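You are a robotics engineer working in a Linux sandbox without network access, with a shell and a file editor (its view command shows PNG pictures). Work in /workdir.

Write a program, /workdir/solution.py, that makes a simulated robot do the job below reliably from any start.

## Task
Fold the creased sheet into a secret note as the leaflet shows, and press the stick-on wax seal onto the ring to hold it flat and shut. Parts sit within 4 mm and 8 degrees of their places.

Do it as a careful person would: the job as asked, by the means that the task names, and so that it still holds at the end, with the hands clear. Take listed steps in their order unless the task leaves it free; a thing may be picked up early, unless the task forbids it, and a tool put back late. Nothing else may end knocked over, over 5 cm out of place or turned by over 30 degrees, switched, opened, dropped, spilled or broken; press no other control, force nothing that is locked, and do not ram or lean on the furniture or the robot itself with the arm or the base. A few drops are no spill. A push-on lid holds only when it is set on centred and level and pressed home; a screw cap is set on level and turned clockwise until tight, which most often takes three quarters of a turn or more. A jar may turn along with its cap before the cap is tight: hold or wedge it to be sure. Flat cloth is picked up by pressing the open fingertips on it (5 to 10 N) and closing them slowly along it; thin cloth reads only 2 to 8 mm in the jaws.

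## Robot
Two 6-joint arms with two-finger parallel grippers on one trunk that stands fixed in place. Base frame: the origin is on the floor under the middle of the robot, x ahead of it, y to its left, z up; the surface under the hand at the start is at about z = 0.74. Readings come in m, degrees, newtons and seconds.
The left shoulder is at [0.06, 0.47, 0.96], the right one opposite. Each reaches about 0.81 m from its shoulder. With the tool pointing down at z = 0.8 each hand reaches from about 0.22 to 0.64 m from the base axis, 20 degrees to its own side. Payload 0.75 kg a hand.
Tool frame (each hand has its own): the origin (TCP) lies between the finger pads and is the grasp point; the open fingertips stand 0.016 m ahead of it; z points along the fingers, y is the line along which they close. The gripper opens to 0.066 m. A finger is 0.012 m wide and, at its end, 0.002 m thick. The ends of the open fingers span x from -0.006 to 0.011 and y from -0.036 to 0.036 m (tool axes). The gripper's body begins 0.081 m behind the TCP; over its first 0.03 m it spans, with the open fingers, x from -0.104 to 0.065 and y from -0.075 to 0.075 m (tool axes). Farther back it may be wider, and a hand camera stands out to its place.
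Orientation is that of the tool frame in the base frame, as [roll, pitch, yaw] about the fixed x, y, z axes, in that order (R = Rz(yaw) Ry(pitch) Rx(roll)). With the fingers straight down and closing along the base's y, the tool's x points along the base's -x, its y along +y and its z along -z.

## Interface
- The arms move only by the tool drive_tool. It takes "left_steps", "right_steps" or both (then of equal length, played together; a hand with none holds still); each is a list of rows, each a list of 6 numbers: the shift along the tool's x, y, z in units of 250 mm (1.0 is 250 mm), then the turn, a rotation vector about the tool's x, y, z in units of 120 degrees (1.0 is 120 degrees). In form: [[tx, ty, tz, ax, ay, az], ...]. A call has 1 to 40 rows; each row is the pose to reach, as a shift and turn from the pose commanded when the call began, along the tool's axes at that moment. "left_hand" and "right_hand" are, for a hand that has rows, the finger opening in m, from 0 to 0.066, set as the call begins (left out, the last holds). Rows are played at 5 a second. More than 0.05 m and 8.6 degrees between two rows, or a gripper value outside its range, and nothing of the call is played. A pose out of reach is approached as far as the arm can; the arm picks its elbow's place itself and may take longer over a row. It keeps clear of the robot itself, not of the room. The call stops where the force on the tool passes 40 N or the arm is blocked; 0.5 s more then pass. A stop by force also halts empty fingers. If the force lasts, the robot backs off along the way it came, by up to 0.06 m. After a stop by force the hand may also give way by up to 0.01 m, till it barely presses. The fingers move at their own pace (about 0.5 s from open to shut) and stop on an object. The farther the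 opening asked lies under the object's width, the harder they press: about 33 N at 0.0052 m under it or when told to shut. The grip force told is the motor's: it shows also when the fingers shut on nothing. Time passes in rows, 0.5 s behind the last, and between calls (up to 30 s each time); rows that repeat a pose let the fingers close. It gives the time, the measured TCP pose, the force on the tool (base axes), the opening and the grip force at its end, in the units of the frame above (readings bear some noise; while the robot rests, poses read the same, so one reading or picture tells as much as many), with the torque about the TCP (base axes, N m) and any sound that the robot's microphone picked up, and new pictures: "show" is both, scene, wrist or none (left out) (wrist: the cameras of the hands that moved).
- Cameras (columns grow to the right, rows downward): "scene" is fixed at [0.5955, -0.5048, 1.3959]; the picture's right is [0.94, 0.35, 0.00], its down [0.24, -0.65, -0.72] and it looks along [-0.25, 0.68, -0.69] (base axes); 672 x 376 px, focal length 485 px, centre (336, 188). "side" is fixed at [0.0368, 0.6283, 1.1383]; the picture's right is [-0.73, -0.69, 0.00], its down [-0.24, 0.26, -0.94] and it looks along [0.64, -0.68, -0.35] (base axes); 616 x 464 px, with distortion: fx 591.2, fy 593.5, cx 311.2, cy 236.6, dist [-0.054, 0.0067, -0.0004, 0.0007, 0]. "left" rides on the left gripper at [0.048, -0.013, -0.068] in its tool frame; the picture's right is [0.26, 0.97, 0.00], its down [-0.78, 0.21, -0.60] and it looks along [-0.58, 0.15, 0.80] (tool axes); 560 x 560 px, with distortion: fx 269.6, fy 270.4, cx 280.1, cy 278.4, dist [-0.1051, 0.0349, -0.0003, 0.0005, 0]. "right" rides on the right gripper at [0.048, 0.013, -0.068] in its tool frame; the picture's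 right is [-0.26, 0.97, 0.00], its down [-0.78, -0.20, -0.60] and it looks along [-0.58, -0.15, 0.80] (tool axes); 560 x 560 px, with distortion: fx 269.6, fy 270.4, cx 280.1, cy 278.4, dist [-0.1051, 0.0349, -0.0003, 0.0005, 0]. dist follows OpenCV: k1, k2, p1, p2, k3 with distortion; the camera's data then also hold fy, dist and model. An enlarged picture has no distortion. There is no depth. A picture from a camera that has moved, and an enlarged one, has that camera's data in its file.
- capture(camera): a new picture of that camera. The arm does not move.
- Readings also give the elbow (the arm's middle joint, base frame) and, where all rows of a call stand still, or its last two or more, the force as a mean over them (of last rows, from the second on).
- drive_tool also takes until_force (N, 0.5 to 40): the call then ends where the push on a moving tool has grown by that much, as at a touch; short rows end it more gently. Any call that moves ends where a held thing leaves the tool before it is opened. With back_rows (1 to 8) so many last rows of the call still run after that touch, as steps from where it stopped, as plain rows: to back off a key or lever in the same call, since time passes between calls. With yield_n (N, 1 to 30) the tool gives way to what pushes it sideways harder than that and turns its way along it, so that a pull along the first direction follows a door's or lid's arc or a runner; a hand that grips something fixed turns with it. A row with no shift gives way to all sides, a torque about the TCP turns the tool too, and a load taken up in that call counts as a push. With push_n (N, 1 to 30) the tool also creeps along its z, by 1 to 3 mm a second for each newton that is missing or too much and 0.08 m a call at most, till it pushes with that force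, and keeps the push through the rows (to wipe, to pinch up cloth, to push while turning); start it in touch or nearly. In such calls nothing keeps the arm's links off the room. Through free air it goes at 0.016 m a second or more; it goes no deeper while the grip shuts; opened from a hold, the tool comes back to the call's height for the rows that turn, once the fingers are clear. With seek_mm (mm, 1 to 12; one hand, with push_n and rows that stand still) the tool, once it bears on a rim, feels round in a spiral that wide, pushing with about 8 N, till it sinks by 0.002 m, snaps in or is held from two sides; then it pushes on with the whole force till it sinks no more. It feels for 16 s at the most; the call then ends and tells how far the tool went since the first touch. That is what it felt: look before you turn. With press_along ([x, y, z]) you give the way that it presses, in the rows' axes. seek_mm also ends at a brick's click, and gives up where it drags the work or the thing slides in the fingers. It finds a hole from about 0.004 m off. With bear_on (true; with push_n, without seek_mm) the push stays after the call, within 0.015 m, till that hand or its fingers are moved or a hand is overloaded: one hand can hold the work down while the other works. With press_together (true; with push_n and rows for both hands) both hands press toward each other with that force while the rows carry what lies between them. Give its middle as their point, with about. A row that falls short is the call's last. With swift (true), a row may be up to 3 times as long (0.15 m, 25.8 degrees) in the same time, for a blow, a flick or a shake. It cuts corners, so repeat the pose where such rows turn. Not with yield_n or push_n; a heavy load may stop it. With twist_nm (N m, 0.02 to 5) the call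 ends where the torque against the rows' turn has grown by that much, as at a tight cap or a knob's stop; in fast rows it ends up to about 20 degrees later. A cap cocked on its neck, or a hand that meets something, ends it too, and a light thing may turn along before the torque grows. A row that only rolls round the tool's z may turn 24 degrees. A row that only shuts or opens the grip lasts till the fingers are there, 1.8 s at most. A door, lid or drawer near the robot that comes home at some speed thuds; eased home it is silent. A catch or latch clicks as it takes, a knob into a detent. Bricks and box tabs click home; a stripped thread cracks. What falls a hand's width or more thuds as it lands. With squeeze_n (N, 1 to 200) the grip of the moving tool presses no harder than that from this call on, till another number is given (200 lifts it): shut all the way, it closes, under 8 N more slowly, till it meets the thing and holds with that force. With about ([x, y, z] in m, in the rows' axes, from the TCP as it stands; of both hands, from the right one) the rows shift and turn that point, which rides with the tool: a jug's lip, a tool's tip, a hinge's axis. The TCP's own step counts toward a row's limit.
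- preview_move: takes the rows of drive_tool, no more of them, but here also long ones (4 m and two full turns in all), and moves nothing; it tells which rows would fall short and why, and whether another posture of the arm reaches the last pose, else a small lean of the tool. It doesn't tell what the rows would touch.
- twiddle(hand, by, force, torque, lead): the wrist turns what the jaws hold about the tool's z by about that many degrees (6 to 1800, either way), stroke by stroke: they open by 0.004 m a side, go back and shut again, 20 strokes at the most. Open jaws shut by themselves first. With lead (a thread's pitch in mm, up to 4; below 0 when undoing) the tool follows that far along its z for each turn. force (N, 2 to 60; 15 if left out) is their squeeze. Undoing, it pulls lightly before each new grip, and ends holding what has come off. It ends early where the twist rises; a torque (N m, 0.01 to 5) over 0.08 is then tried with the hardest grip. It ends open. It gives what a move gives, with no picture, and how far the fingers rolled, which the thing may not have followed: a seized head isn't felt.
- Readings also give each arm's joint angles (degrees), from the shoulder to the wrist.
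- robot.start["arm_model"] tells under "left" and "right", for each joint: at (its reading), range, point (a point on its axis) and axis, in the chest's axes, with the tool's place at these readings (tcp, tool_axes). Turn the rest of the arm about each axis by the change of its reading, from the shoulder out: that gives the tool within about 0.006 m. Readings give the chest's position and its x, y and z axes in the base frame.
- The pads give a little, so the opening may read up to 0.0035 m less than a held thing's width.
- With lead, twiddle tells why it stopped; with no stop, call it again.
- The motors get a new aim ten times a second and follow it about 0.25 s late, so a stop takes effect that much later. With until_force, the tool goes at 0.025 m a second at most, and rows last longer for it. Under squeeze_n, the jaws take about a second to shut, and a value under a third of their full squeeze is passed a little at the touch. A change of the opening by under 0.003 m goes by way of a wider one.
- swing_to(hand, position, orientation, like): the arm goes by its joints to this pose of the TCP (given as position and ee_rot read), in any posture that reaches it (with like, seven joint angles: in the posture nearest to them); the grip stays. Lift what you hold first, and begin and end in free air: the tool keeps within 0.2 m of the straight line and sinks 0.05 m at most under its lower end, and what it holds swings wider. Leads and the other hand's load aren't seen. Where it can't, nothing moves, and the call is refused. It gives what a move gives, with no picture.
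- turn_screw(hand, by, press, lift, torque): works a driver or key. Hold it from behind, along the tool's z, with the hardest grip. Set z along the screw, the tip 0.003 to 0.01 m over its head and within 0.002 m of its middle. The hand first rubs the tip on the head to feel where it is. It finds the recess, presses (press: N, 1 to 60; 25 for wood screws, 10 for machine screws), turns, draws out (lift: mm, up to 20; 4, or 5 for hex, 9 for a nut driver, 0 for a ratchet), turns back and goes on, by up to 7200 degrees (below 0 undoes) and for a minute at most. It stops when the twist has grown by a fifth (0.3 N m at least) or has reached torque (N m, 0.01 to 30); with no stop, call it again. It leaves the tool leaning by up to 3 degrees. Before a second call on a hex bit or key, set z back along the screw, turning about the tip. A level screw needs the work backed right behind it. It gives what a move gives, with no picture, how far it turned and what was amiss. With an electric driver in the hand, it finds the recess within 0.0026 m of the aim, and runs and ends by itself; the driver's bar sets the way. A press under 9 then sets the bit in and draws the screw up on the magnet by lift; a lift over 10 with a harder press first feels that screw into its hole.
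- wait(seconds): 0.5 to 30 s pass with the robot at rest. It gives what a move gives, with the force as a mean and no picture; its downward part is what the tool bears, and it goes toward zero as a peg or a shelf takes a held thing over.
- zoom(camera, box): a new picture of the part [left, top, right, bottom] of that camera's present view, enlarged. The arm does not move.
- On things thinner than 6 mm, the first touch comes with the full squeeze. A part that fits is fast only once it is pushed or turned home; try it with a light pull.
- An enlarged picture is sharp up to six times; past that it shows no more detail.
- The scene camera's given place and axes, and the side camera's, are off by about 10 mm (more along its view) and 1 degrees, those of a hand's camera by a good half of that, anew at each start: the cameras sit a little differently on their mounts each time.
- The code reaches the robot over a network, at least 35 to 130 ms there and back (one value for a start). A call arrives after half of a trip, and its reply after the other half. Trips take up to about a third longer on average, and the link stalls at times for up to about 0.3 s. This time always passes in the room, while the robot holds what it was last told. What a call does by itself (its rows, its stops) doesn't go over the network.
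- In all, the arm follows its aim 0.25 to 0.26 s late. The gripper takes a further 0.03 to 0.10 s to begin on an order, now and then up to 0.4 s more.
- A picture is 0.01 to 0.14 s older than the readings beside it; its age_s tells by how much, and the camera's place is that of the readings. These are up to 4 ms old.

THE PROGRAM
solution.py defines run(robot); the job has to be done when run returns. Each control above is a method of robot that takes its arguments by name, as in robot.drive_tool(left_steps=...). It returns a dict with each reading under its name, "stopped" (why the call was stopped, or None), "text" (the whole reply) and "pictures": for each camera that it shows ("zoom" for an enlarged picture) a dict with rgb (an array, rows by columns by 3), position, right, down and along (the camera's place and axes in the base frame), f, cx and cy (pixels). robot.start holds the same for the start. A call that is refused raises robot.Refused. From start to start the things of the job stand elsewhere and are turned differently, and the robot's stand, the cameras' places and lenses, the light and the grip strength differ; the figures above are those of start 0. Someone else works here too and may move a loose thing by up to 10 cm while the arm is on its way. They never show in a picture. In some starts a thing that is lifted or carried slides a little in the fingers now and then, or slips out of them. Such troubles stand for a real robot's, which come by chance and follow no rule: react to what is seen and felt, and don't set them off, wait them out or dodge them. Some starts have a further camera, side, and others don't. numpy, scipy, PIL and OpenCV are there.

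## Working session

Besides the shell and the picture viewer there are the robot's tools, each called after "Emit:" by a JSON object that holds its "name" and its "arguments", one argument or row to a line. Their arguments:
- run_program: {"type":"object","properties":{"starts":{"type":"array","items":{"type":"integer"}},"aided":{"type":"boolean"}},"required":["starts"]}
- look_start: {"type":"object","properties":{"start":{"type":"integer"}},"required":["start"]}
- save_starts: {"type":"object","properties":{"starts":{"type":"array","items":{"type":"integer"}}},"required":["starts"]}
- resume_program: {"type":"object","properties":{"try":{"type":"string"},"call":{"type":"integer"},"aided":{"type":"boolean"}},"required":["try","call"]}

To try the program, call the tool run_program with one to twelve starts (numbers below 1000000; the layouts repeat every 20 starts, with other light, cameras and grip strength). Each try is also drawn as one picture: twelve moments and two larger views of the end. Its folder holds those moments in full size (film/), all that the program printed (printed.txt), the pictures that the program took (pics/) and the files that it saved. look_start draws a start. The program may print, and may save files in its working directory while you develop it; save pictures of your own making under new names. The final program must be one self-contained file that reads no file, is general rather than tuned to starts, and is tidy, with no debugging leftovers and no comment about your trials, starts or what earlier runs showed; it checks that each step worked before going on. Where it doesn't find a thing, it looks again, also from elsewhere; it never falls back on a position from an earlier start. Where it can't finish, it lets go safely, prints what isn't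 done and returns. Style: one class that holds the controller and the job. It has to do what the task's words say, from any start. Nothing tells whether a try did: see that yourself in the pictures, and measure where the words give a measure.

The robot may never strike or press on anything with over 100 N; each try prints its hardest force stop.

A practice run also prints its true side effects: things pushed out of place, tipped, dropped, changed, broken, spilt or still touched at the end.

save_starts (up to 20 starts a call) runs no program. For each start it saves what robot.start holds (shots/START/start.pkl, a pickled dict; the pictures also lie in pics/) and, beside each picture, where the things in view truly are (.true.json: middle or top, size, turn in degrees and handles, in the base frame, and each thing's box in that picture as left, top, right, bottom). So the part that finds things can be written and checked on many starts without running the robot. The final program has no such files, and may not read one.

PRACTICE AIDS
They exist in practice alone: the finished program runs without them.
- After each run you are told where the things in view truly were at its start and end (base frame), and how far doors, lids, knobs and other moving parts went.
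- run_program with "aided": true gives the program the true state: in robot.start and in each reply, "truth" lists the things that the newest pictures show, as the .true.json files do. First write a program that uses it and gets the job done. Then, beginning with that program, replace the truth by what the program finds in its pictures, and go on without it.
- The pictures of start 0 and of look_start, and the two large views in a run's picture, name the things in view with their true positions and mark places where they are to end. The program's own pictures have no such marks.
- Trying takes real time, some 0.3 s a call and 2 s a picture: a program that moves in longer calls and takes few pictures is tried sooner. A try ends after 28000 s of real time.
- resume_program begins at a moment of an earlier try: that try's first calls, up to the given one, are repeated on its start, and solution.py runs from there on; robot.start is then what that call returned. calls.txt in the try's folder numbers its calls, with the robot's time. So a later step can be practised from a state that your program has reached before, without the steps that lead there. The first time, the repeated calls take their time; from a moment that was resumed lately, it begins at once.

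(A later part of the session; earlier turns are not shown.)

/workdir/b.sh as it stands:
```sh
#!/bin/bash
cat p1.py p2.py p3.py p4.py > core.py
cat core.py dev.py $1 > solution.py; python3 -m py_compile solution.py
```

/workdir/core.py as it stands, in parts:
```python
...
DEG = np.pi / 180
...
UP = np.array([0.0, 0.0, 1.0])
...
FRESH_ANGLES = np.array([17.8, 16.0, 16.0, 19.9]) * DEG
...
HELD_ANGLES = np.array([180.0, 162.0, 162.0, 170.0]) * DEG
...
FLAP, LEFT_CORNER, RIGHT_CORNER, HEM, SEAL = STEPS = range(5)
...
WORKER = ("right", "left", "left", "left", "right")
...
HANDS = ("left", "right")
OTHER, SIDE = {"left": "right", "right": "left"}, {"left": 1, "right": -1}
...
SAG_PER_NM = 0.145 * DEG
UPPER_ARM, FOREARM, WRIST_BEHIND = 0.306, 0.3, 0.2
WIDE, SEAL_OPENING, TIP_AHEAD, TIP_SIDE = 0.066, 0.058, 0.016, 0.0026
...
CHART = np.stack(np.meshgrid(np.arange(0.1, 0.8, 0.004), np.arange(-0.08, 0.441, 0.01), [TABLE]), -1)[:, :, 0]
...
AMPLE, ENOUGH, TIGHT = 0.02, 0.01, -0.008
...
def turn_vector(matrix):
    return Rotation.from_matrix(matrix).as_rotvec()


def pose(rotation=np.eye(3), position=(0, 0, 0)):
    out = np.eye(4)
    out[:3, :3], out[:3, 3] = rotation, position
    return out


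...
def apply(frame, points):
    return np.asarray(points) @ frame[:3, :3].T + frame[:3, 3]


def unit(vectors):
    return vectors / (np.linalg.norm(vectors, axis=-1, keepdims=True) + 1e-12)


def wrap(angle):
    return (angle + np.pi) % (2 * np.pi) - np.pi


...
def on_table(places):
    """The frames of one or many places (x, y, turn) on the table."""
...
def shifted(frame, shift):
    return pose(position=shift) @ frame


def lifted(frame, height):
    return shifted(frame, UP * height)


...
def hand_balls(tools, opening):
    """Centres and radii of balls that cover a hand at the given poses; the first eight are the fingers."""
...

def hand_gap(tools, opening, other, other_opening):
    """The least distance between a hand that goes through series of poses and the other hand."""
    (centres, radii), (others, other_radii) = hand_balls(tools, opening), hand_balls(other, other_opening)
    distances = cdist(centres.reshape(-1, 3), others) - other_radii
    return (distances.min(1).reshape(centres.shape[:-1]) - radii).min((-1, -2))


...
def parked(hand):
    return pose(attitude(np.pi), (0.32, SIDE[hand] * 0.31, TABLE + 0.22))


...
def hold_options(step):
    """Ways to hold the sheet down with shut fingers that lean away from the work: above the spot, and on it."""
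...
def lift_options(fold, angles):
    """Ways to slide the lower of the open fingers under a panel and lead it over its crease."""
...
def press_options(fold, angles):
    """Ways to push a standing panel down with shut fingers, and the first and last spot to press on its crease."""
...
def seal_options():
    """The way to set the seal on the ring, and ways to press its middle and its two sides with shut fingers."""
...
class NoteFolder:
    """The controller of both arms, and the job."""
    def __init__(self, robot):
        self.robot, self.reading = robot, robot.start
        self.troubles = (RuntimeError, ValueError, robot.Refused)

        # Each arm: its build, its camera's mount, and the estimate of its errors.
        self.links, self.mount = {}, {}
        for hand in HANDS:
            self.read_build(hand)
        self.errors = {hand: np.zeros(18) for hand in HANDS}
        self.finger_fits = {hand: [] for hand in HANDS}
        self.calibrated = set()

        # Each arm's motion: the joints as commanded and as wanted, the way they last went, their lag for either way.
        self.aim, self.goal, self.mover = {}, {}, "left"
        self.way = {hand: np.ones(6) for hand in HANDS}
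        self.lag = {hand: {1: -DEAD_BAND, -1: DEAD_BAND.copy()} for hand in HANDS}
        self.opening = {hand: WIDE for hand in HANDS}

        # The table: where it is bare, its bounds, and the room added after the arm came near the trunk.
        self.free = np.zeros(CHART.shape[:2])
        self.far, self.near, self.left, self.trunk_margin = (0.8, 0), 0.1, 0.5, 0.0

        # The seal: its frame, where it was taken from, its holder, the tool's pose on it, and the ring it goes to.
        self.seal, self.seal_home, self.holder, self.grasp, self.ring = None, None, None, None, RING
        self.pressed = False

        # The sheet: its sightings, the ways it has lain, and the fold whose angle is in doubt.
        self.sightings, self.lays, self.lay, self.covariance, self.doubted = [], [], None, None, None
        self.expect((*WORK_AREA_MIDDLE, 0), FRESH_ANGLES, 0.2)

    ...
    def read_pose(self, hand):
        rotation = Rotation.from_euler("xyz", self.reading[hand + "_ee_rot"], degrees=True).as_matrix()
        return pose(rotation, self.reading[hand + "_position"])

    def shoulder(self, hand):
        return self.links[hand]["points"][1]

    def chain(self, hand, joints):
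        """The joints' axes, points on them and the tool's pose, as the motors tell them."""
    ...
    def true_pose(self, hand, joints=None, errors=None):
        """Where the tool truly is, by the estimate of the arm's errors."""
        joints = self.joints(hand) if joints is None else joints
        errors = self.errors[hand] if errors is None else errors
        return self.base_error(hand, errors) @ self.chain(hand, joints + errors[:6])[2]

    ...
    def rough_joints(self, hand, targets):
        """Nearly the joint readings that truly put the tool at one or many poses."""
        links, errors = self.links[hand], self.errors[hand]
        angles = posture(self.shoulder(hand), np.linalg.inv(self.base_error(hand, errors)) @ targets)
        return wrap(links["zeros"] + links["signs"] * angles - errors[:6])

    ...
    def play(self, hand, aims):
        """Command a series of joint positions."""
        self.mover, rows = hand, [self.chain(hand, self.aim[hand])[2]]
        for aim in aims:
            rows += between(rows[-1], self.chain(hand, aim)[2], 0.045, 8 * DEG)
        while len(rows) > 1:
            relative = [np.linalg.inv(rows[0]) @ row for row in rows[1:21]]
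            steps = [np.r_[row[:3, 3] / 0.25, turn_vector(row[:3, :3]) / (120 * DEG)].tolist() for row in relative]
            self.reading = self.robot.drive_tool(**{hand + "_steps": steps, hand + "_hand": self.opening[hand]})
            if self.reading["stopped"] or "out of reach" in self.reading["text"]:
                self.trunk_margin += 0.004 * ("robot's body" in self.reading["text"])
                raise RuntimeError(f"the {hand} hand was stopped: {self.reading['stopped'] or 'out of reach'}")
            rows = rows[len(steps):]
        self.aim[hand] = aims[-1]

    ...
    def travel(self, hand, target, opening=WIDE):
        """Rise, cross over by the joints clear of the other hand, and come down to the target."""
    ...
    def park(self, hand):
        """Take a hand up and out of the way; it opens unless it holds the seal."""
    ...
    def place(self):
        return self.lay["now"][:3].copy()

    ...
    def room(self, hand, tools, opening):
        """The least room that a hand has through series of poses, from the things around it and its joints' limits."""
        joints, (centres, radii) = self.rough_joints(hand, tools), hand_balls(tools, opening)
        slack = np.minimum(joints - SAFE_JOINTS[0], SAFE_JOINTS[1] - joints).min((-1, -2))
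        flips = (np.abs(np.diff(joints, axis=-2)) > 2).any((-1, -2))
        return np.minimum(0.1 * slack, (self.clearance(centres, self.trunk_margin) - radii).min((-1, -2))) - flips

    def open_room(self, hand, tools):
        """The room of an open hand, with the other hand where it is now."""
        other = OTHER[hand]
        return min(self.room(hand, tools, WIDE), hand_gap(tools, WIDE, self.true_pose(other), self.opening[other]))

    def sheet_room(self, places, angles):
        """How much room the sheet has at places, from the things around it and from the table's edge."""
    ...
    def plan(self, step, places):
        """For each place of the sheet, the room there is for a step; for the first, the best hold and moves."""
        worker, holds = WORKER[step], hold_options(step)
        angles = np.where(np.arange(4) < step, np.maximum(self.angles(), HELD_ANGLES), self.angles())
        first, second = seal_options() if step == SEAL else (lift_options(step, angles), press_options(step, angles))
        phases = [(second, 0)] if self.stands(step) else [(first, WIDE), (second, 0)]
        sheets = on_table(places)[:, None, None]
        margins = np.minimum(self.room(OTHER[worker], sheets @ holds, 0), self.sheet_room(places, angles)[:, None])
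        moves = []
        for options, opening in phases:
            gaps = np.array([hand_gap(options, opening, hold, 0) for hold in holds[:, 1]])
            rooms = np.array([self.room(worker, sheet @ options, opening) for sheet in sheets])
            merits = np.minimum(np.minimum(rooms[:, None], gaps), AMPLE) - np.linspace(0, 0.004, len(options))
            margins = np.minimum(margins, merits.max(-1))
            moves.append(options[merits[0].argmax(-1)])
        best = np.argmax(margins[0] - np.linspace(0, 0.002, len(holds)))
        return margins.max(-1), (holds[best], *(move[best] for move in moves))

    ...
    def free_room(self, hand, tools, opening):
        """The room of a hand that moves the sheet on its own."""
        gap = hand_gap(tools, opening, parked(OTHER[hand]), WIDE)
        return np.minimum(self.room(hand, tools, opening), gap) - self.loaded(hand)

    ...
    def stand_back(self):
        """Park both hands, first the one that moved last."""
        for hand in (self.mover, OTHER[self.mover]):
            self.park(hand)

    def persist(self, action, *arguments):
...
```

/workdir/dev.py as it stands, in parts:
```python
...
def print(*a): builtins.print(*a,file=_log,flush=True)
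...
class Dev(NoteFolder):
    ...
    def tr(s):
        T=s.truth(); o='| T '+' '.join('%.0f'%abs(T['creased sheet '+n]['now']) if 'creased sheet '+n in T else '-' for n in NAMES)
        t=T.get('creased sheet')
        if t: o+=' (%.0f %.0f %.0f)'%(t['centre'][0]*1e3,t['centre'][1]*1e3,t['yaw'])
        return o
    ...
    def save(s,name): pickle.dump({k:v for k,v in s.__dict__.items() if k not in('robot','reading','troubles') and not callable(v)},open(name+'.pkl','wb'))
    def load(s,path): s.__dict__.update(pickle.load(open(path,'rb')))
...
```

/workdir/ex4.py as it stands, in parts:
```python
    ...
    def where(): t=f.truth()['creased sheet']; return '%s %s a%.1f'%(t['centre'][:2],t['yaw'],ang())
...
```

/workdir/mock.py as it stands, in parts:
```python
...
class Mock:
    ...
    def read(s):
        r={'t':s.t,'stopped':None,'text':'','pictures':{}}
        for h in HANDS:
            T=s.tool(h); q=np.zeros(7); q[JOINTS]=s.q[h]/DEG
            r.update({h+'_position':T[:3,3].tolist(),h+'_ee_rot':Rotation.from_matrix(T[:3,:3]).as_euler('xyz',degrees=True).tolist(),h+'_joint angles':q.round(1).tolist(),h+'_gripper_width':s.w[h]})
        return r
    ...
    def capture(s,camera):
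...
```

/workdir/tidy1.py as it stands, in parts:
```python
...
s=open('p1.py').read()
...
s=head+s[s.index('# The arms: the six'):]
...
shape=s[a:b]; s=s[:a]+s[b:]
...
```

```bash
cd /workdir; tail -42 runs/060_start1020/calls.txt | tr '\n' ';'; echo; cat runs/060_start1020/printed.txt; ls runs/060_start1020/film; ls runs/060_start1020/pics | tail -6
```

```text
205 455.9 s capture;206 457.7 s drive_tool;207 461.8 s drive_tool;208 462.8 s drive_tool;209 466.3 s drive_tool;210 467.3 s drive_tool;211 468.4 s drive_tool;212 469.4 s drive_tool;213 470.5 s drive_tool;214 473.9 s drive_tool;215 474.9 s drive_tool;216 476.0 s drive_tool;217 479.4 s drive_tool;218 480.4 s drive_tool;219 481.5 s drive_tool;220 482.5 s drive_tool;221 483.4 s swing_to;222 484.3 s drive_tool;223 485.3 s drive_tool;224 486.2 s swing_to;225 487.0 s drive_tool;226 488.1 s drive_tool;227 488.9 s swing_to;228 489.8 s drive_tool;229 490.8 s drive_tool;230 491.7 s swing_to;231 492.5 s drive_tool;232 493.5 s drive_tool;233 494.4 s swing_to;234 495.2 s drive_tool;235 496.3 s drive_tool;236 497.2 s swing_to;237 498.0 s drive_tool;238 499.1 s drive_tool;239 499.9 s swing_to;240 500.8 s drive_tool;241 501.8 s drive_tool;242 502.7 s swing_to;243 503.6 s drive_tool;244 504.6 s drive_tool;245 505.5 s swing_to;246 506.3 s drive_tool;
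Not done: left corner, right corner, hem, seal (the left hand was stopped: out of reach).
The hands may not be clear (the left hand was stopped: out of reach).
00_0s.png
01_24s.png
02_53s.png
03_73s.png
04_102s.png
05_139s.png
06_177s.png
07_225s.png
08_281s.png
09_336s.png
10_423s.png
11_506s.png
233_left.json
233_left.png
239_right.json
239_right.png
244_left.json
244_left.png
```

View /workdir/runs/060_start1020/film.png

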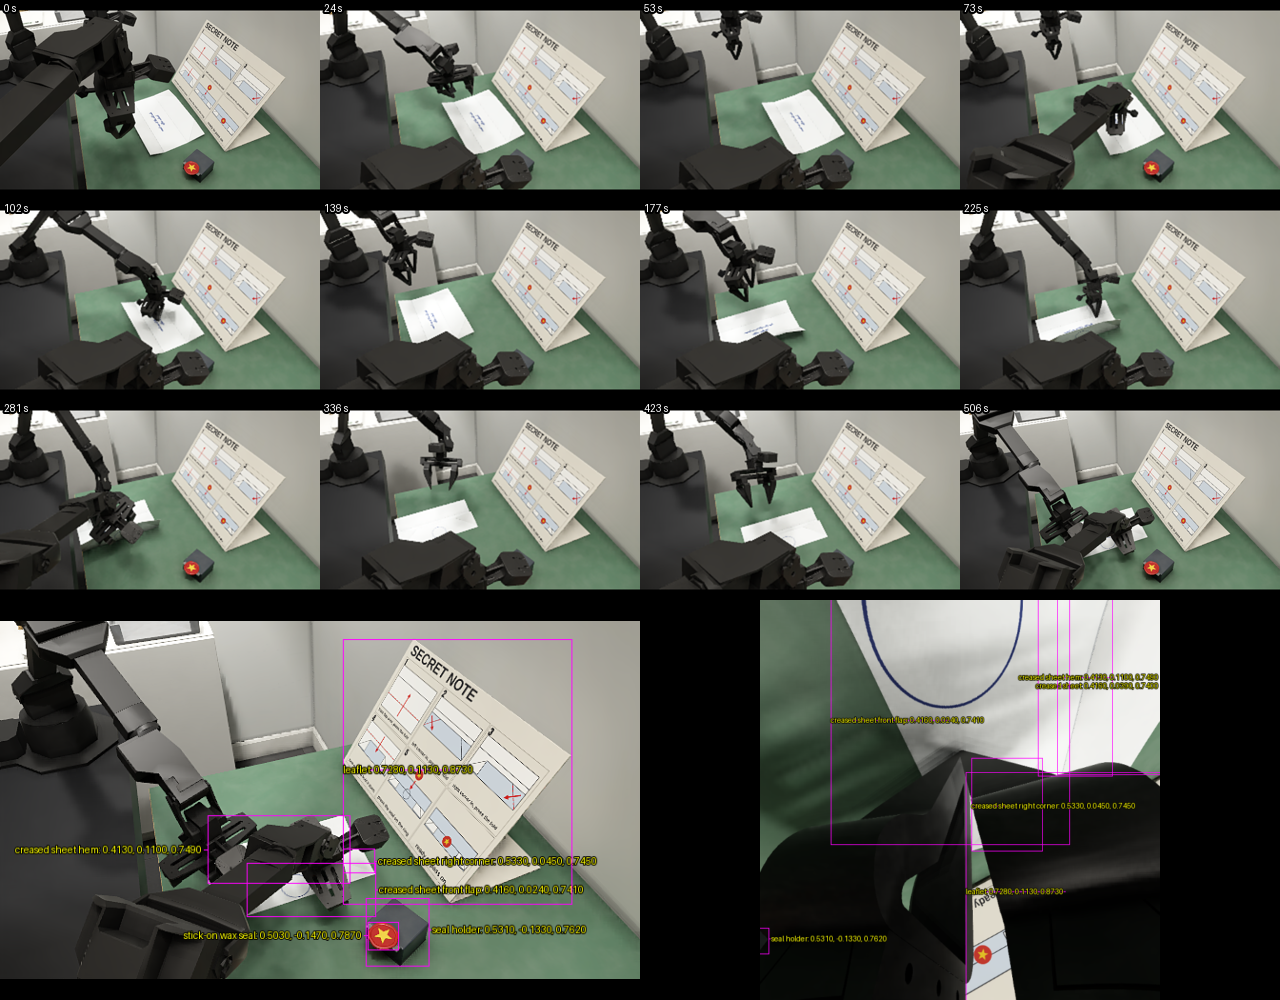

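```bash
cd /workdir && cat > ex12.py <<'E'

def run(robot):
    print(robot.start['text'])
    for c in ('scene','left'): robot.capture(camera=c)
    r=robot.start
    R=Rotation.from_euler('xyz',r['left_ee_rot'],degrees=True).as_matrix()
    for name,v in (('up',(0,0,1)),('out',(1,0,0)),('left',(0,1,0)),('up+out',(0.7,0,0.7)),('in',(-1,0,0)),('right',(0,-1,0)),('back',-R[:,2])):
        d=R.T@np.array(v)*0.015/0.25
        print(name,robot.preview_move(left_steps=[[*(d*k),0,0,0] for k in range(6)])['text'][:400])
E
./b.sh ex12.py
```

```text
(no output)
```

Emit:
{"name": "resume_program", "arguments": {
  "try": "060_start1020",
  "call": 219
}}

```text
start 1020: the program ran to its end; ended at 483 s after 9 calls; force stops 0; side effects: wj note is still touched; wj note flap is still touched; picture: runs/061_start1020/film.png
truly, at the start (base frame, m): creased sheet middle [0.486, 0.108, 0.74], turned 97.0 degrees; stick-on wax seal middle [0.503, -0.147, 0.787], turned -65.0 degrees; creased sheet hem middle [0.414, 0.099, 0.749], turned to 19.9 degrees (shut 180.0, open 0.0); grooved post middle [0.315, -0.365, 0.785], turned 0.0 degrees; grooved post middle [0.38, -0.365, 0.785], turned 180.0 degrees; seal holder middle [0.531, -0.133, 0.762], turned -65.0 degrees; creased sheet front flap middle [0.561, 0.117, 0.75], turned to 17.8 degrees (shut 180.0, open 0.0); creased sheet right corner middle [0.563, 0.236, 0.751], turned to -16.0 degrees (shut -180.0, open 0.0); grooved post middle [0.315, -0.43, 0.785], turned -90.0 degrees; grooved post middle [0.38, -0.43, 0.785], turned -90.0 degrees; creased sheet left corner middle [0.592, 0.003, 0.751], turned to -16.0 degrees (shut -180.0, open 0.0); post box roof middle [0.51, -0.395, 0.765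], turned -90.0 degrees
truly, at the end (base frame, m): creased sheet middle [0.416, 0.039, 0.74], turned 2.0 degrees; stick-on wax seal middle [0.503, -0.147, 0.787], turned -65.0 degrees; creased sheet left corner middle [0.32, 0.016, 0.746], turned to -162.3 degrees (shut -180.0, open 0.0); creased sheet front flap middle [0.416, 0.024, 0.741], turned to 180.1 degrees (shut 180.0, open 0.0); creased sheet right corner middle [0.533, 0.046, 0.745], turned to -16.0 degrees (shut -180.0, open 0.0); creased sheet hem middle [0.413, 0.111, 0.749], turned to 19.7 degrees (shut 180.0, open 0.0); seal holder middle [0.531, -0.133, 0.762], turned -65.0 degrees; leaflet middle [0.728, 0.113, 0.873], turned -86.0 degrees; grooved post middle [0.315, -0.365, 0.785], turned 0.0 degrees; grooved post middle [0.38, -0.365, 0.785], turned 180.0 degrees; post box roof middle [0.51, -0.395, 0.765], turned -90.0 degrees; grooved post middle [0.315, -0.43, 0.785], turned -90.0 degrees; grooved post middle [0.38, -0.43, 0.785], turned -90.0 degrees
truly, parts that move: creased sheet hem turns from 180 (shut) to 0 (open) degrees: 19.9 at the start, 19.4 to 19.9 on the way, 19.7 at the end; creased sheet front flap turns from 180 (shut) to 0 (open) degrees: 17.8 at the start, 16.9 to 180.1 on the way, 180.1 at the end; creased sheet right corner turns from -180 (shut) to 0 (open) degrees: -16 at the start, -16 to -16 on the way, -16 at the end; creased sheet left corner turns from -180 (shut) to 0 (open) degrees: -16 at the start, -180.1 to -16 on the way, -162.3 at the end
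```

```bash
cd /workdir && cut -c1-420 runs/061_start1020/log.txt
```

```text
t: 481.5
left_position: [0.311, 0.0074, 0.7724]
left_ee_rot: [171.2, 8.8, 106.3]
left_contact_force: [0.4, 0.5, -7.3]
left_torque: [-0.21, -0.15, -0.07]
left_gripper_width: 0.0002
left_grasp_force: 24.7
left_joint angles: [64.3, 42.5, 0.0, 82.9, -10.3, 45.1, -2.1]
left_elbow: [0.1664, 0.2479, 1.1387]
left hand out of reach, approached as far as the arm can: row 2 (row 2: the arm would meet the other arm; short by 0.012 m and 0.0 degrees)
right_position: [0.4651, 0.0098, 0.7521]
right_ee_rot: [163.4, 14.9, -176.5]
right_contact_force: [0.7, 2.3, 15.6]
right_torque: [0.16, 0.11, -0.03]
right_gripper_width: 0.0
right_grasp_force: 24.4
right_joint angles: [49.4, 57.3, 0.0, 59.4, 1.9, 41.2, 42.5]
right_elbow: [0.2443, -0.2551, 1.0706]
left joints allow a turn about the tool's z of: [170.0, 0.0]
chest position: [-0.0002, -0.0001, 0.96]
chest axes: [[1.0, 0.0, 0.0003], [0.0, 1.0, 0.0], [-0.0003, 0.0, 1.0]]
up left hand would fall short: row 2, 3, 4, 5, 6 (row 2: the arm would meet the other arm; short by 0.015 m and 0.0 degrees; no clear posture reaches the last pose from here; it does with the tool turned by [4.0, -14.0, 3.0] degrees about the base axes)
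out left hand would fall short: row 2, 3, 4, 5, 6 (row 2: the arm would meet the other arm; short by 0.015 m and 0.0 degrees; no clear posture reaches the last pose from here; it does with the tool turned by [8.0, -28.0, 6.0] degrees about the base axes)
left every row is in reach
up+out left hand would fall short: row 2, 3, 4, 5, 6 (row 2: the arm would meet the other arm; short by 0.015 m and 0.0 degrees; no clear posture reaches the last pose from here; it does with the tool turned by [-14.0, -5.0, -2.0] degrees about the base axes)
in every row is in reach
right every row is in reach
back left hand would fall short: row 2, 3, 4, 5, 6 (row 2: the arm would meet the other arm; short by 0.014 m and 0.0 degrees; another posture of the arm reaches the last pose)
```

```bash
cd /workdir && cat > t40.py <<'E'
from core import *
np.set_printoptions(precision=3,suppress=True,linewidth=170)
def P(p,r): return pose(Rotation.from_euler('xyz',r,degrees=True).as_matrix(),p)
L=P([0.311, 0.0074, 0.7724],[171.2, 8.8, 106.3]); R=P([0.4651, 0.0098, 0.7521],[163.4, 14.9, -176.5])
for dz in (-0.015,0,0.015,0.03,0.05,0.08):
    Lz=lifted(L,dz)
    (c,r),(d,s)=hand_balls(Lz,0),hand_balls(R,0)
    D=cdist(c,d)-r[:,None]-s; i,j=np.unravel_index(D.argmin(),D.shape); print(dz,'gap %.1f'%(D.min()*1e3),i,j,c[i],d[j])
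print(L,R)
E
python3 t40.py; grep -h "other arm" runs/*/log.txt | cut -c1-260 | tail -8; grep -l "other arm" runs/*/log.txt
```

```text
-0.015 gap 45.0 21 17 [ 0.312 -0.06   0.881] [ 0.419 -0.05   0.937]
0 gap 38.9 21 17 [ 0.312 -0.06   0.896] [ 0.419 -0.05   0.937]
0.015 gap 34.4 21 17 [ 0.312 -0.06   0.911] [ 0.419 -0.05   0.937]
0.03 gap 31.9 21 17 [ 0.312 -0.06   0.926] [ 0.419 -0.05   0.937]
0.05 gap 31.8 21 17 [ 0.312 -0.06   0.946] [ 0.419 -0.05   0.937]
0.08 gap 38.3 21 17 [ 0.312 -0.06   0.976] [ 0.419 -0.05   0.937]
[[-0.277  0.942  0.189  0.311]
 [ 0.949  0.3   -0.102  0.007]
 [-0.153  0.151 -0.977  0.772]
 [ 0.     0.     0.     1.   ]] [[-0.965 -0.132  0.229  0.465]
 [-0.059  0.952  0.3    0.01 ]
 [-0.257  0.276 -0.926  0.752]
 [ 0.     0.     0.     1.   ]]
STOP right stopped in row 2 (right hand): the force on the tool passed its limit at 40 N (the readings are from after the stop) (hand on the other arm); the commanded pose is now the measured one .0001, 0.9601]
stopped in row 2 (right hand): the force on the tool passed its limit at 40 N (the readings are from after the stop) (hand on the other arm); the commanded pose is now the measured one
!! t445 glide RuntimeError('the left hand was stopped: out of reach') | T 180 162 16 18 (434 41 2) ['left hand out of reach, approached as far as the arm can: row 1 (row 1: the arm would meet the other arm; short by 0.009 m and 0.0 degrees)']
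left hand out of reach, approached as far as the arm can: row 2 (row 2: the arm would meet the other arm; short by 0.012 m and 0.0 degrees)
up left hand would fall short: row 2, 3, 4, 5, 6 (row 2: the arm would meet the other arm; short by 0.015 m and 0.0 degrees; no clear posture reaches the last pose from here; it does with the tool turned by [4.0, -14.0, 3.0] degrees about the base axes)
out left hand would fall short: row 2, 3, 4, 5, 6 (row 2: the arm would meet the other arm; short by 0.015 m and 0.0 degrees; no clear posture reaches the last pose from here; it does with the tool turned by [8.0, -28.0, 6.0] degrees about the base axes)
up+out left hand would fall short: row 2, 3, 4, 5, 6 (row 2: the arm would meet the other arm; short by 0.015 m and 0.0 degrees; no clear posture reaches the last pose from here; it does with the tool turned by [-14.0, -5.0, -2.0] degrees about the base axes)
back left hand would fall short: row 2, 3, 4, 5, 6 (row 2: the arm would meet the other arm; short by 0.014 m and 0.0 degrees; another posture of the arm reaches the last pose)
runs/023_start9/log.txt
runs/031_start9/log.txt
runs/051_start137/log.txt
runs/061_start1020/log.txt
```

```bash
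cd /workdir && cat > ex13.py <<'E'
import re
def run(robot):
    f=Dev(robot); f.stand_back(); rng=np.random.default_rng(1); out=[]
    for trial in range(30):
        step=trial%5; worker=WORKER[step]; helper=OTHER[worker]
        ang=np.where(np.arange(4)<step,HELD_ANGLES,FRESH_ANGLES)
        sheet=lifted(on_table((rng.uniform(0.34,0.42),rng.uniform(-0.02,0.06),0)),0.06)
        holds=sheet@hold_options(step)[:,1]
        ok=[h for h in holds if f.room(helper,h[None],0)>0.005]
        hold=ok[int(rng.integers(len(ok))*rng.random()**0.5)]
        try:
            f.travel(helper,hold,0)
            opts=list(seal_options() if step==SEAL else (lift_options(step,ang),press_options(step,ang)))
            n=0
            for k in range(60):
                ph=rng.integers(2); o=opts[ph]; T=sheet@o[rng.integers(len(o))][rng.integers(o.shape[1])]
                H=f.read_pose(helper); d=unit((H-T)[:3,3]*(1,1,0)+UP*rng.uniform(-0.02,0.06))
                far=lifted(shifted(T,-d*0.06),0.0); path=[shifted(far,d*0.006*i) for i in range(30)]
                if f.room(worker,np.array(path[:22]),0)<0 or hand_gap(far[None],0.066,H,0)<0.05: continue
                here=f.chain(worker,f.aim[worker])[2]
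                a,b=f.rough_joints(worker,here),f.rough_joints(worker,lifted(far,0.03))
                pre=[f.chain(worker,j)[2] for j in np.linspace(a,b,9)[1:]]
                rel=[np.linalg.inv(here)@p for p in pre+path]
                steps=[np.r_[r[:3,3]/0.25,turn_vector(r[:3,:3])/(120*DEG)].tolist() for r in rel]
                try: text=robot.preview_move(**{worker+'_steps':steps})['text']
                except robot.Refused as e: print('refused',str(e)[:150]); continue
                m=re.search(r'\(row (\d+): ([^;]*);',text)
                if m and 'other arm' in m[2] and int(m[1])>9:
                    i=int(m[1])-9; out.append(dict(worker=worker,step=step,H=H,T=path[i],prev=path[i-1],elbow=f.reading[helper+'_elbow'],sh={h:f.shoulder(h) for h in HANDS}))
                    n+=1
                    if n>=8: break
                else: print('skip',text[:110])
            print(trial,n); f.park(helper)
        except Exception as e: print(repr(e)[:200]); f.aim={}; f.stand_back()
        pickle.dump(out,open('guard.pkl','wb'))
E
./b.sh ex13.py
```

```text
(no output)
```

Emit:
{"name": "run_program", "arguments": {
  "starts": [7],
  "aided": true
}}

```text
start 7: the program ran to its end; ended at 294 s after 585 calls; force stops 0; side effects: none; picture: runs/062_start7/film.png
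truly, at the start (base frame, m): creased sheet middle [0.48, 0.078, 0.74], turned 172.0 degrees; stick-on wax seal middle [0.493, -0.181, 0.787], turned -78.0 degrees; creased sheet right corner middle [0.377, 0.187, 0.751], turned to -16.0 degrees (shut -180.0, open 0.0); creased sheet front flap middle [0.491, 0.154, 0.75], turned to 17.8 degrees (shut 180.0, open 0.0); creased sheet hem middle [0.47, 0.008, 0.749], turned to 19.9 degrees (shut 180.0, open 0.0); seal holder middle [0.523, -0.175, 0.762], turned -78.0 degrees; grooved post middle [0.365, -0.365, 0.785], turned 0.0 degrees; grooved post middle [0.43, -0.365, 0.785], turned 180.0 degrees; grooved post middle [0.365, -0.43, 0.785], turned -90.0 degrees; creased sheet left corner middle [0.61, 0.154, 0.751], turned to -16.0 degrees (shut -180.0, open 0.0); grooved post middle [0.43, -0.43, 0.785], turned -90.0 degrees
truly, at the end (base frame, m): creased sheet middle [0.48, 0.078, 0.74], turned 172.0 degrees; stick-on wax seal middle [0.493, -0.181, 0.787], turned -78.0 degrees; grooved post middle [0.365, -0.365, 0.785], turned 0.0 degrees; grooved post middle [0.43, -0.365, 0.785], turned 180.0 degrees; grooved post middle [0.365, -0.43, 0.785], turned -90.0 degrees; grooved post middle [0.43, -0.43, 0.785], turned -90.0 degrees; creased sheet right corner middle [0.377, 0.187, 0.751], turned to -16.0 degrees (shut -180.0, open 0.0); creased sheet front flap middle [0.491, 0.154, 0.75], turned to 17.8 degrees (shut 180.0, open 0.0); seal holder middle [0.523, -0.175, 0.762], turned -78.0 degrees; post box roof middle [0.56, -0.395, 0.765], turned -90.0 degrees; post box base middle [0.485, -0.57, 0.75], turned -90.0 degrees; creased sheet left corner middle [0.61, 0.154, 0.751], turned to -16.0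 degrees (shut -180.0, open 0.0); creased sheet hem middle [0.47, 0.008, 0.749], turned to 19.9 degrees (shut 180.0, open 0.0)
truly, parts that move: creased sheet right corner turns from -180 (shut) to 0 (open) degrees: -16 at the start, -16 to -16 on the way, -16 at the end; creased sheet front flap turns from 180 (shut) to 0 (open) degrees: 17.8 at the start, 17.8 to 17.8 on the way, 17.8 at the end; creased sheet hem turns from 180 (shut) to 0 (open) degrees: 19.9 at the start, 19.9 to 19.9 on the way, 19.9 at the end; creased sheet left corner turns from -180 (shut) to 0 (open) degrees: -16 at the start, -16 to -16 on the way, -16 at the end
```

```bash
cd /workdir; cut -c1-90 runs/062_start7/log.txt | sed 's/[0-9]\+/N/g' | sort | uniq -c | sort -rn | head -8; cat > t42.py <<'E'
import pickle
from core import *
np.set_printoptions(precision=0,suppress=True,linewidth=170)
D=pickle.load(open('runs/062_start7/guard.pkl','rb')); print(len(D))
def fore(sh,T):
    w=apply(T,(0,0,-WRIST_BEHIND)); reach=w-sh; s=np.linalg.norm(reach); across=unit(np.cross(UP,reach))
    dip=np.arccos(np.clip((s*s+FOREARM**2-UPPER_ARM**2)/(2*s*FOREARM),-1,1))
    return w,np.cos(dip)*unit(reach)+np.sin(dip)*np.cross(across,unit(reach))
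rows=[]
for d in D:
    w=d['worker']; h=OTHER[w]
    (c,r),(e,s)=hand_balls(d['T'],0.066),hand_balls(d['H'],0)
    M=cdist(c,e)-r[:,None]-s; i,j=np.unravel_index(M.argmin(),M.shape)
    W,u=fore(d['sh'][h],d['H']); A=W-np.arange(0.03,0.2,0.02)[:,None]*u
    W2,u2=fore(d['sh'][w],d['T']); B=W2-np.arange(0.03,0.2,0.02)[:,None]*u2
    g2=(cdist(c,A)-r[:,None]).min(); g3=(cdist(e,B)-s[:,None]).min()
    rows.append((M.min()*1e3,i,j,g2*1e3,g3*1e3,d['step']))
R=np.array(rows); print(np.percentile(R[:,0],[0,10,50,75,90,95,100])); print(R[np.argsort(-R[:,0])][:22])
E
python3 t42.py
```

```text
    300 skip every row is in reach
     30 N N
     27 skip left hand would fall short: row N, N, N, N, N, N, N, N, N, N, N, N, N, N,
      9 skip right hand would fall short: row N, N, N, N, N, N, N, N, N, N, N, N, N, N
      8 skip left hand would fall short: row N, N, N, N, N, N, N, N, N, N, N, N, N, N, 
      5 skip left hand would fall short: row N, N (row N: the arm would meet the robot's body; sh
      4 skip left hand would fall short: row N, N, N, N, N, N, N, N, N, N, N, N, N, N, N
      4 skip left hand would fall short: row N, N, N, N, N, N, N, N, N, N, N, N, N, N
125
[-48. -35. -21. -12.  -6.  -3.   4.]
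[[  4.  21.  16.  77. 162.   3.]
 [  1.  21.  16.  79. 164.   0.]
 [  0.   4.  15.  87. 224.   3.]
 [ -1.  21.  17.  34. 173.   1.]
 [ -1.  21.  16.  82. 151.   0.]
 [ -3.  21.  14.  87. 145.   3.]
 [ -3.  18.  21. 151. 101.   0.]
 [ -4.   1.  20.  53. 163.   0.]
 [ -4.   1.  15. 104. 170.   3.]
 [ -4.  21.  14.  84. 154.   3.]
 [ -4.  21.  14.  84. 143.   3.]
 [ -5.  21.  16.  78. 151.   3.]
 [ -6.  21.  21.  74. 151.   0.]
 [ -6.   4.  20.  79. 176.   1.]
 [ -8.   0.  15. 108. 168.   3.]
 [ -8.   0.  12.  97. 174.   3.]
 [ -9.   2.   6.  76. 128.   3.]
 [ -9.  21.  16.  63. 134.   0.]
 [ -9.   0.  15.  82. 177.   3.]
 [ -9.   3.  17.  38. 167.   3.]
 [ -9.   5.  20.  81. 172.   1.]
 [-10.  21.  21.  69. 106.   0.]]
```

```bash
cd /workdir && cat >> t42.py <<'E'
print('smallest g2'); print(R[np.argsort(R[:,3])][:10])
def P(p,r): return pose(Rotation.from_euler('xyz',r,degrees=True).as_matrix(),p)
L=P([0.311, 0.0074, 0.7724],[171.2, 8.8, 106.3]); H=P([0.4651, 0.0098, 0.7521],[163.4, 14.9, -176.5])
sh=D[0]['sh']; W,u=fore(sh['right'],H); print(W*1e3,(W-0.3*u)*1e3)
for dz in (0,0.015):
    c,r=hand_balls(lifted(L,dz),0); A=W-np.arange(0.0,0.2,0.01)[:,None]*u; M=cdist(c,A)-r[:,None]; print(M.min()*1e3,np.unravel_index(M.argmin(),M.shape))
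    print('overhang in the holder tool frame',apply(np.linalg.inv(H),c[21])*1e3,' holder wrist in the worker frame',apply(np.linalg.inv(lifted(L,dz)),W)*1e3)
E
python3 t42.py | tail -16; cd runs/061_start1020/pics; python3 -c "
from PIL import Image
import glob
n=sorted(glob.glob('*scene.png'))[-1]; i=Image.open(n).convert('RGB'); i.crop((60,60,480,376)).resize((1050,790),Image.LANCZOS).point(lambda v:int(255*(v/255)**0.6)).save('/tmp/m.png')"
```

```text
smallest g2
[[-25.  13.  21.  32. 103.   1.]
 [ -1.  21.  17.  34. 173.   1.]
 [ -9.   3.  17.  38. 167.   3.]
 [-27.   5.  20.  39. 154.   1.]
 [-17.  21.  16.  46. 129.   3.]
 [-20.   7.  14.  46. 146.   3.]
 [-17.  21.  16.  47. 133.   4.]
 [-12.  21.  17.  48. 141.   0.]
 [-12.  21.  17.  49. 164.   0.]
 [-19.   1.   9.  49. 147.   0.]]
[419. -50. 937.] [ 245. -254. 1072.]
69.3528763720708 (np.int64(21), np.int64(5))
overhang in the holder tool frame [ 114.   -6. -189.]  holder wrist in the worker frame [-110.  110. -135.]
60.69952618021109 (np.int64(21), np.int64(6))
overhang in the holder tool frame [ 110.   -2. -203.]  holder wrist in the worker frame [-108.  107. -120.]
```

View /tmp/m.png

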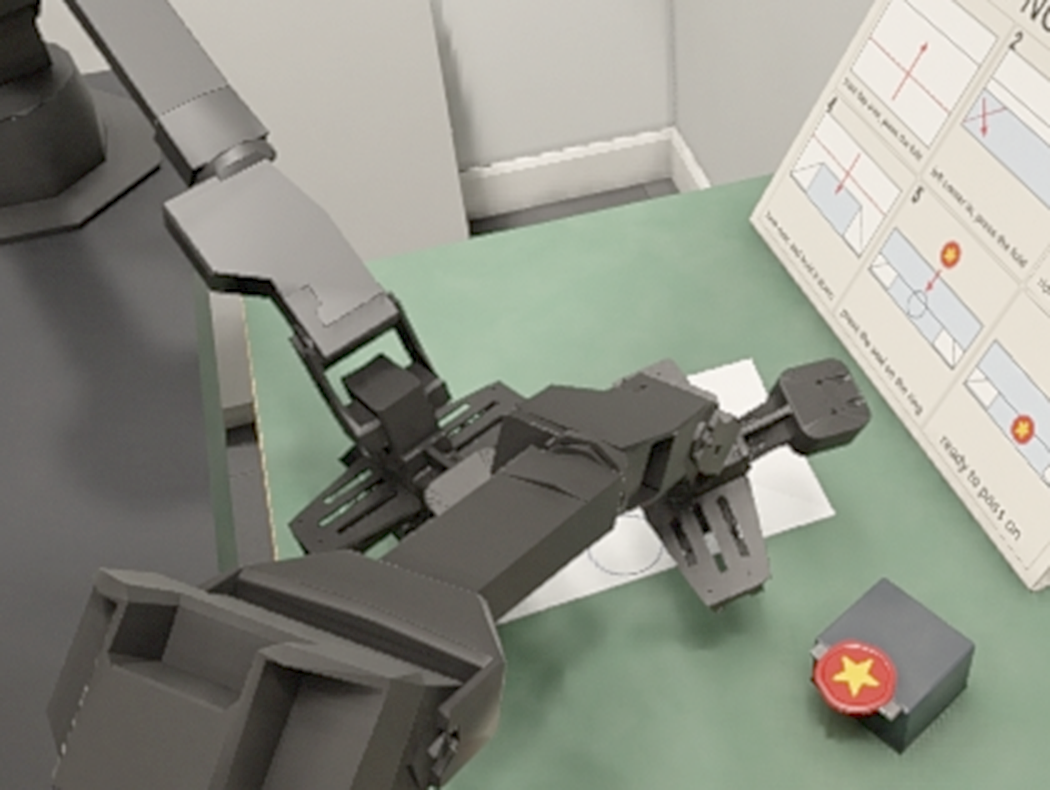

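```bash
cd /workdir && cat > t43.py <<'E'
import pickle,glob,sys
from core import *
np.set_printoptions(precision=0,suppress=True,linewidth=170)
class Rb: Refused=Exception
def axis(sh,T):
    w=apply(T,(0,0,-WRIST_BEHIND)); half=(sh-w)/2; u=unit(half+UP*np.sqrt(max(FOREARM**2-half@half,0))); return w+np.arange(0.03,0.2,0.02)[:,None]*u
out=[]
for f in sorted(glob.glob('runs/05[015]_*/f[0-3]_*.pkl')+glob.glob('runs/05[01]_*/seal_*.pkl')):
    k=int(f.split('/')[1][9:]); name=f.split('/')[-1]; step=4 if name[0]=='s' else int(name[1])
    Rb.start=pickle.load(open(f'shots/{k%20}/start.pkl','rb')); n=NoteFolder(Rb); n.__dict__.update(pickle.load(open(f,'rb')))
    if abs(wrap(n.place()[2]))>12*DEG: continue
    m,(hold,*mv)=n.plan(step,[n.place()])
    if m[0]<ENOUGH: continue
    w=WORKER[step]; H=n.sheet()@hold[1]; T=n.sheet()@mv[0]; op=WIDE if len(mv)==2 else 0
    c,r=hand_balls(T,op); e,s=hand_balls(H,0)
    g2=(cdist(c.reshape(-1,3),axis(n.shoulder(OTHER[w]),H)).min(1).reshape(c.shape[:-1])-r).min()
    g3=min((cdist(e,axis(n.shoulder(w),t))-s[:,None]).min() for t in T)
    out.append((step,len(mv),g2*1e3,g3*1e3,m[0]*1e3))
O=np.array(out); print(len(O))
for st in range(5):
  for ph in (2,1):
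    X=O[(O[:,0]==st)&(O[:,1]==ph)]
    if len(X): print(st,'lift' if ph==2 else 'press',len(X),'g2',np.percentile(X[:,2],[0,10,25,50]),'g3',np.percentile(X[:,3],[0,10,25,50]),'margin',np.percentile(X[:,4],[0,10,50]))
E
time python3 t43.py; cat psim.py | head -50; cat rsim.py
```

```text
215
0 press 34 g2 [145. 161. 166. 177.] g3 [146. 156. 159. 165.] margin [10. 13. 16.]
1 lift 14 g2 [114. 119. 126. 158.] g3 [177. 184. 185. 192.] margin [11. 12. 17.]
1 press 31 g2 [ 65.  79.  94. 103.] g3 [130. 162. 174. 180.] margin [12. 13. 17.]
2 lift 15 g2 [162. 165. 174. 178.] g3 [106. 106. 115. 146.] margin [10. 11. 16.]
2 press 29 g2 [116. 148. 152. 170.] g3 [133. 134. 136. 141.] margin [10. 11. 17.]
3 lift 31 g2 [140. 158. 159. 176.] g3 [169. 182. 183. 185.] margin [12. 14. 20.]
3 press 35 g2 [142. 147. 156. 164.] g3 [126. 151. 151. 157.] margin [14. 18. 20.]
4 lift 26 g2 [82. 87. 89. 92.] g3 [113. 135. 148. 153.] margin [13. 14. 18.]
exec(open('off.py').read())
LEFTS={0:.38,7:.37,16:.27,17:.32,12:.32,5:.42}
FARS={7:(.716,-.03),9:(.70,0),19:(.66,0)}
def mm(p): return '(%.0f %.0f %.0f)'%tuple(np.array(p)*[1e3,1e3,1/DEG])
class Sim(NoteFolder):
    def approach(s,hand,poses,opening):
        s.log.append('%s%.0f'%(hand[0],1e3*s.room(hand,s.sheet()@poses,opening))); return s.sheet()@poses
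    def nop(s,*a,**k): pass
    bear=glide=settle=grip=rise=park=travel=confirm=nop
    def locate(s): s.log.append(mm(s.place())); s.doubted=None
    def loaded(s,h): return False
    def drag(s,g): s.log.append('drag'); NoteFolder.drag(s,g)
    def adjust(s,n=0): pass
    def plan_turn(s,*a):
        r=NoteFolder.plan_turn(s,*a); s.log.append("[%s%s %.0f]"%(r[0][0],"F..H"[r[1]],r[2][2][0,2]*100)); return r
def sim(s,rng=None):
    f=make(s); f.__class__=Sim; f.log=[]; f.left=LEFTS.get(s,.3); f.far=FARS.get(s,(f.far[0]-.006,f.far[1])); f.near=max(f.near,.172)
    if rng is not None:
        for k in range(50):
            p=f.place()+np.r_[rng.uniform(-.07,.07,2),rng.uniform(-.6,.6)]
            if f.sheet_room(p,FRESH_ANGLES)>0.004: f.expect(p); break
    f.log.append(mm(f.place())); t=time.time()
    try:
        for step in STEPS:
            f.bring(step); f.log.pop(); f.log.append('S%d:%.0f'%(step,f.plan(step,[f.place()])[0][0]*1e3))
            if step<4: f.expect(angles=np.where(np.arange(4)==step,PRESSED_ANGLES,f.angles()))
    except RuntimeError as e: f.log.append('!! %s'%e)
    print(s,' '.join(f.log),'%.0fs'%(time.time()-t),flush=True); return f
if __name__=='__main__':
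    for s in (list(map(int,sys.argv[1:])) or range(20)): sim(s%20,np.random.default_rng(s) if s>=20 else None)
exec(open('psim.py').read().split("def sim(")[0])
def layout(n,tight=False):
    r=np.random.default_rng(n); f=make(n%20); f.__class__=Sim; f.log=[]
    while 1:
        near=0.15 if tight else r.choice([.15,.2,.25],p=[.45,.4,.15]); yaw=np.clip(r.normal(4,7),-16,16)*DEG
        c=np.array([near+(r.uniform(.44,.475) if tight else r.uniform(.44,.565)),r.uniform(-.06,.17)])-0.0965*bearing(yaw)[:2]; sl=-np.tan(yaw)
        f.far=(c[0]-sl*c[1]-.006,sl); f.near=max(near,.168); f.left=r.uniform(.27,.42)
        f.holder=np.array([near+r.uniform(.13,.36),r.uniform(-.245,-.09),.789])
        if f.before_leaflet(f.holder*(1,1,0)+UP*TABLE)<.04: continue
        for k in range(30):
            p=np.array([r.uniform(.35,.5),r.uniform(.02,.25),r.uniform(-np.pi,np.pi)])
            pts=apply(on_table(p),np.vstack(panels(FRESH_ANGLES)))
            if f.sheet_room(p,FRESH_ANGLES)>0.01 and pts[:,0].min()>near+.04 and pts[:,1].max()<f.left: f.expect(p); return f,r
def rsim(n,tight):
    f,r=layout(n,tight); head='near %.0f far %.0f %.2f left %.0f hold %.0f %.0f '%(f.near*1e3,f.far[0]*1e3,f.far[1],f.left*1e3,*f.holder[:2]*1e3); f.log.append(mm(f.place())); ms=[]; t=time.time()
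    try:
        for step in STEPS:
            f.bring(step); f.log.pop(); ms.append(f.plan(step,[f.place()])[0][0]*1e3); f.log.append('S%d:%.0f'%(step,ms[-1]))
            if step<4: f.expect(angles=np.where(np.arange(4)==step,PRESSED_ANGLES,f.angles()))
    except RuntimeError as e: f.log.append('!! %s'%e)
    print(n,'min %.0f'%min(ms+[99]),head,' '.join(f.log),flush=True)
if __name__=='__main__':
    for n in range(int(sys.argv[1]),int(sys.argv[2])): rsim(n,len(sys.argv)>3)
real	1m7.921s
user	1m2.496s
sys	0m4.407s
```

```bash
cd /workdir && python3 - <<'E'
def sub(fn,a,b):
    s=open(fn).read(); assert s.count(a)==1,(fn,a,s.count(a)); open(fn,'w').write(s.replace(a,b))
sub('p2.py','''def hand_gap(tools, opening, other, other_opening):
    """The least distance between a hand that goes through series of poses and the other hand."""
    (centres, radii), (others, other_radii) = hand_balls(tools, opening), hand_balls(other, other_opening)
''','''def arm_balls(shoulder, tool, opening):
    """Centres and radii of balls that cover a hand at one pose, and the forearm next to it."""
    (centres, radii), wrist = hand_balls(tool, opening), apply(tool, (0, 0, -WRIST_BEHIND))
    half = (shoulder - wrist) / 2
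    forearm = np.outer((0.04, 0.08, 0.12), unit(half + UP * np.sqrt(max(FOREARM ** 2 - half @ half, 0))))
    return np.vstack([centres, wrist + forearm]), np.r_[radii, [FOREARM_RADIUS] * 3]


def hand_gap(tools, opening, other_arm):
    """The least distance between a hand that goes through series of poses and the balls of the other arm."""
    (centres, radii), (others, other_radii) = hand_balls(tools, opening), other_arm
''')
sub('p1.py','UPPER_ARM, FOREARM, WRIST_BEHIND = 0.306, 0.3, 0.2','UPPER_ARM, FOREARM, FOREARM_RADIUS, WRIST_BEHIND = 0.306, 0.3, 0.058, 0.2')
sub('p2.py','''        # The table: where it is bare, its bounds, and the room added after the arm came near the trunk.
        self.free = np.zeros(CHART.shape[:2])
        self.far, self.near, self.left, self.trunk_margin = (0.8, 0), 0.1, 0.5, 0.0
''','''        # The table: where it is bare and its bounds; the room added after an arm came near the trunk or the other arm.
        self.free = np.zeros(CHART.shape[:2])
        self.far, self.near, self.left = (0.8, 0), 0.1, 0.5
        self.trunk_margin, self.arm_margin = 0.0, 0.0
''')
sub('p2.py','''                self.trunk_margin += 0.004 * ("robot's body" in self.reading["text"])
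''','''                self.trunk_margin += 0.004 * ("robot's body" in self.reading["text"])
                self.arm_margin += 0.004 * ("other arm" in self.reading["text"])
''')
sub('p4.py','''        other = OTHER[hand]
        return min(self.room(hand, tools, WIDE), hand_gap(tools, WIDE, self.true_pose(other), self.opening[other]))
''','''        other = OTHER[hand]
        gap = hand_gap(tools, WIDE, arm_balls(self.shoulder(other), self.true_pose(other), self.opening[other]))
        return min(self.room(hand, tools, WIDE), gap - self.arm_margin)
''')
sub('p4.py','''        moves = []
        for options, opening in phases:
            gaps = np.array([hand_gap(options, opening, hold, 0) for hold in holds[:, 1]])
''','''        shoulder = apply(np.linalg.inv(on_table(np.mean(places, 0))), self.shoulder(OTHER[worker]))
        helpers, moves = [arm_balls(shoulder, hold, 0) for hold in holds[:, 1]], []
        for options, opening in phases:
            gaps = np.array([hand_gap(options, opening, helper) for helper in helpers]) - self.arm_margin
''')
sub('p4.py','gap = hand_gap(tools, opening, parked(OTHER[hand]), WIDE)','gap = hand_gap(tools, opening, hand_balls(parked(OTHER[hand]), WIDE))')
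sub('p4.py','''        """Park both hands, first the one that moved last."""
        for hand in (self.mover, OTHER[self.mover]):
            self.park(hand)
''','''        """Park both hands, first the one that moved last; where one bars the other's way, they go by turns."""
        for hand in (self.mover, OTHER[self.mover]) * 2:
            try:
                self.park(hand)
            except self.troubles:
                self.aim = {}
        for hand in HANDS:
            self.park(hand)
''')
E
cat > ex12.py <<'E'

def run(robot):
    f=Dev(pickle.load(open('/workdir/shots/0/start.pkl','rb')),robot); f.mover='left'; f.opening={'left':0,'right':0}
    f.stand_back(); print('parked',f.true_pose('left')[:3,3]*1e3,f.true_pose('right')[:3,3]*1e3,f.arm_margin,f.tr())
E
./b.sh ex12.py; awk 'length>120' core.py; grep -n "hand_gap" core.py | wc -l; (python3 t43.py > /tmp/t43.txt 2>&1 &) ; sleep 1
```

```text
4
```

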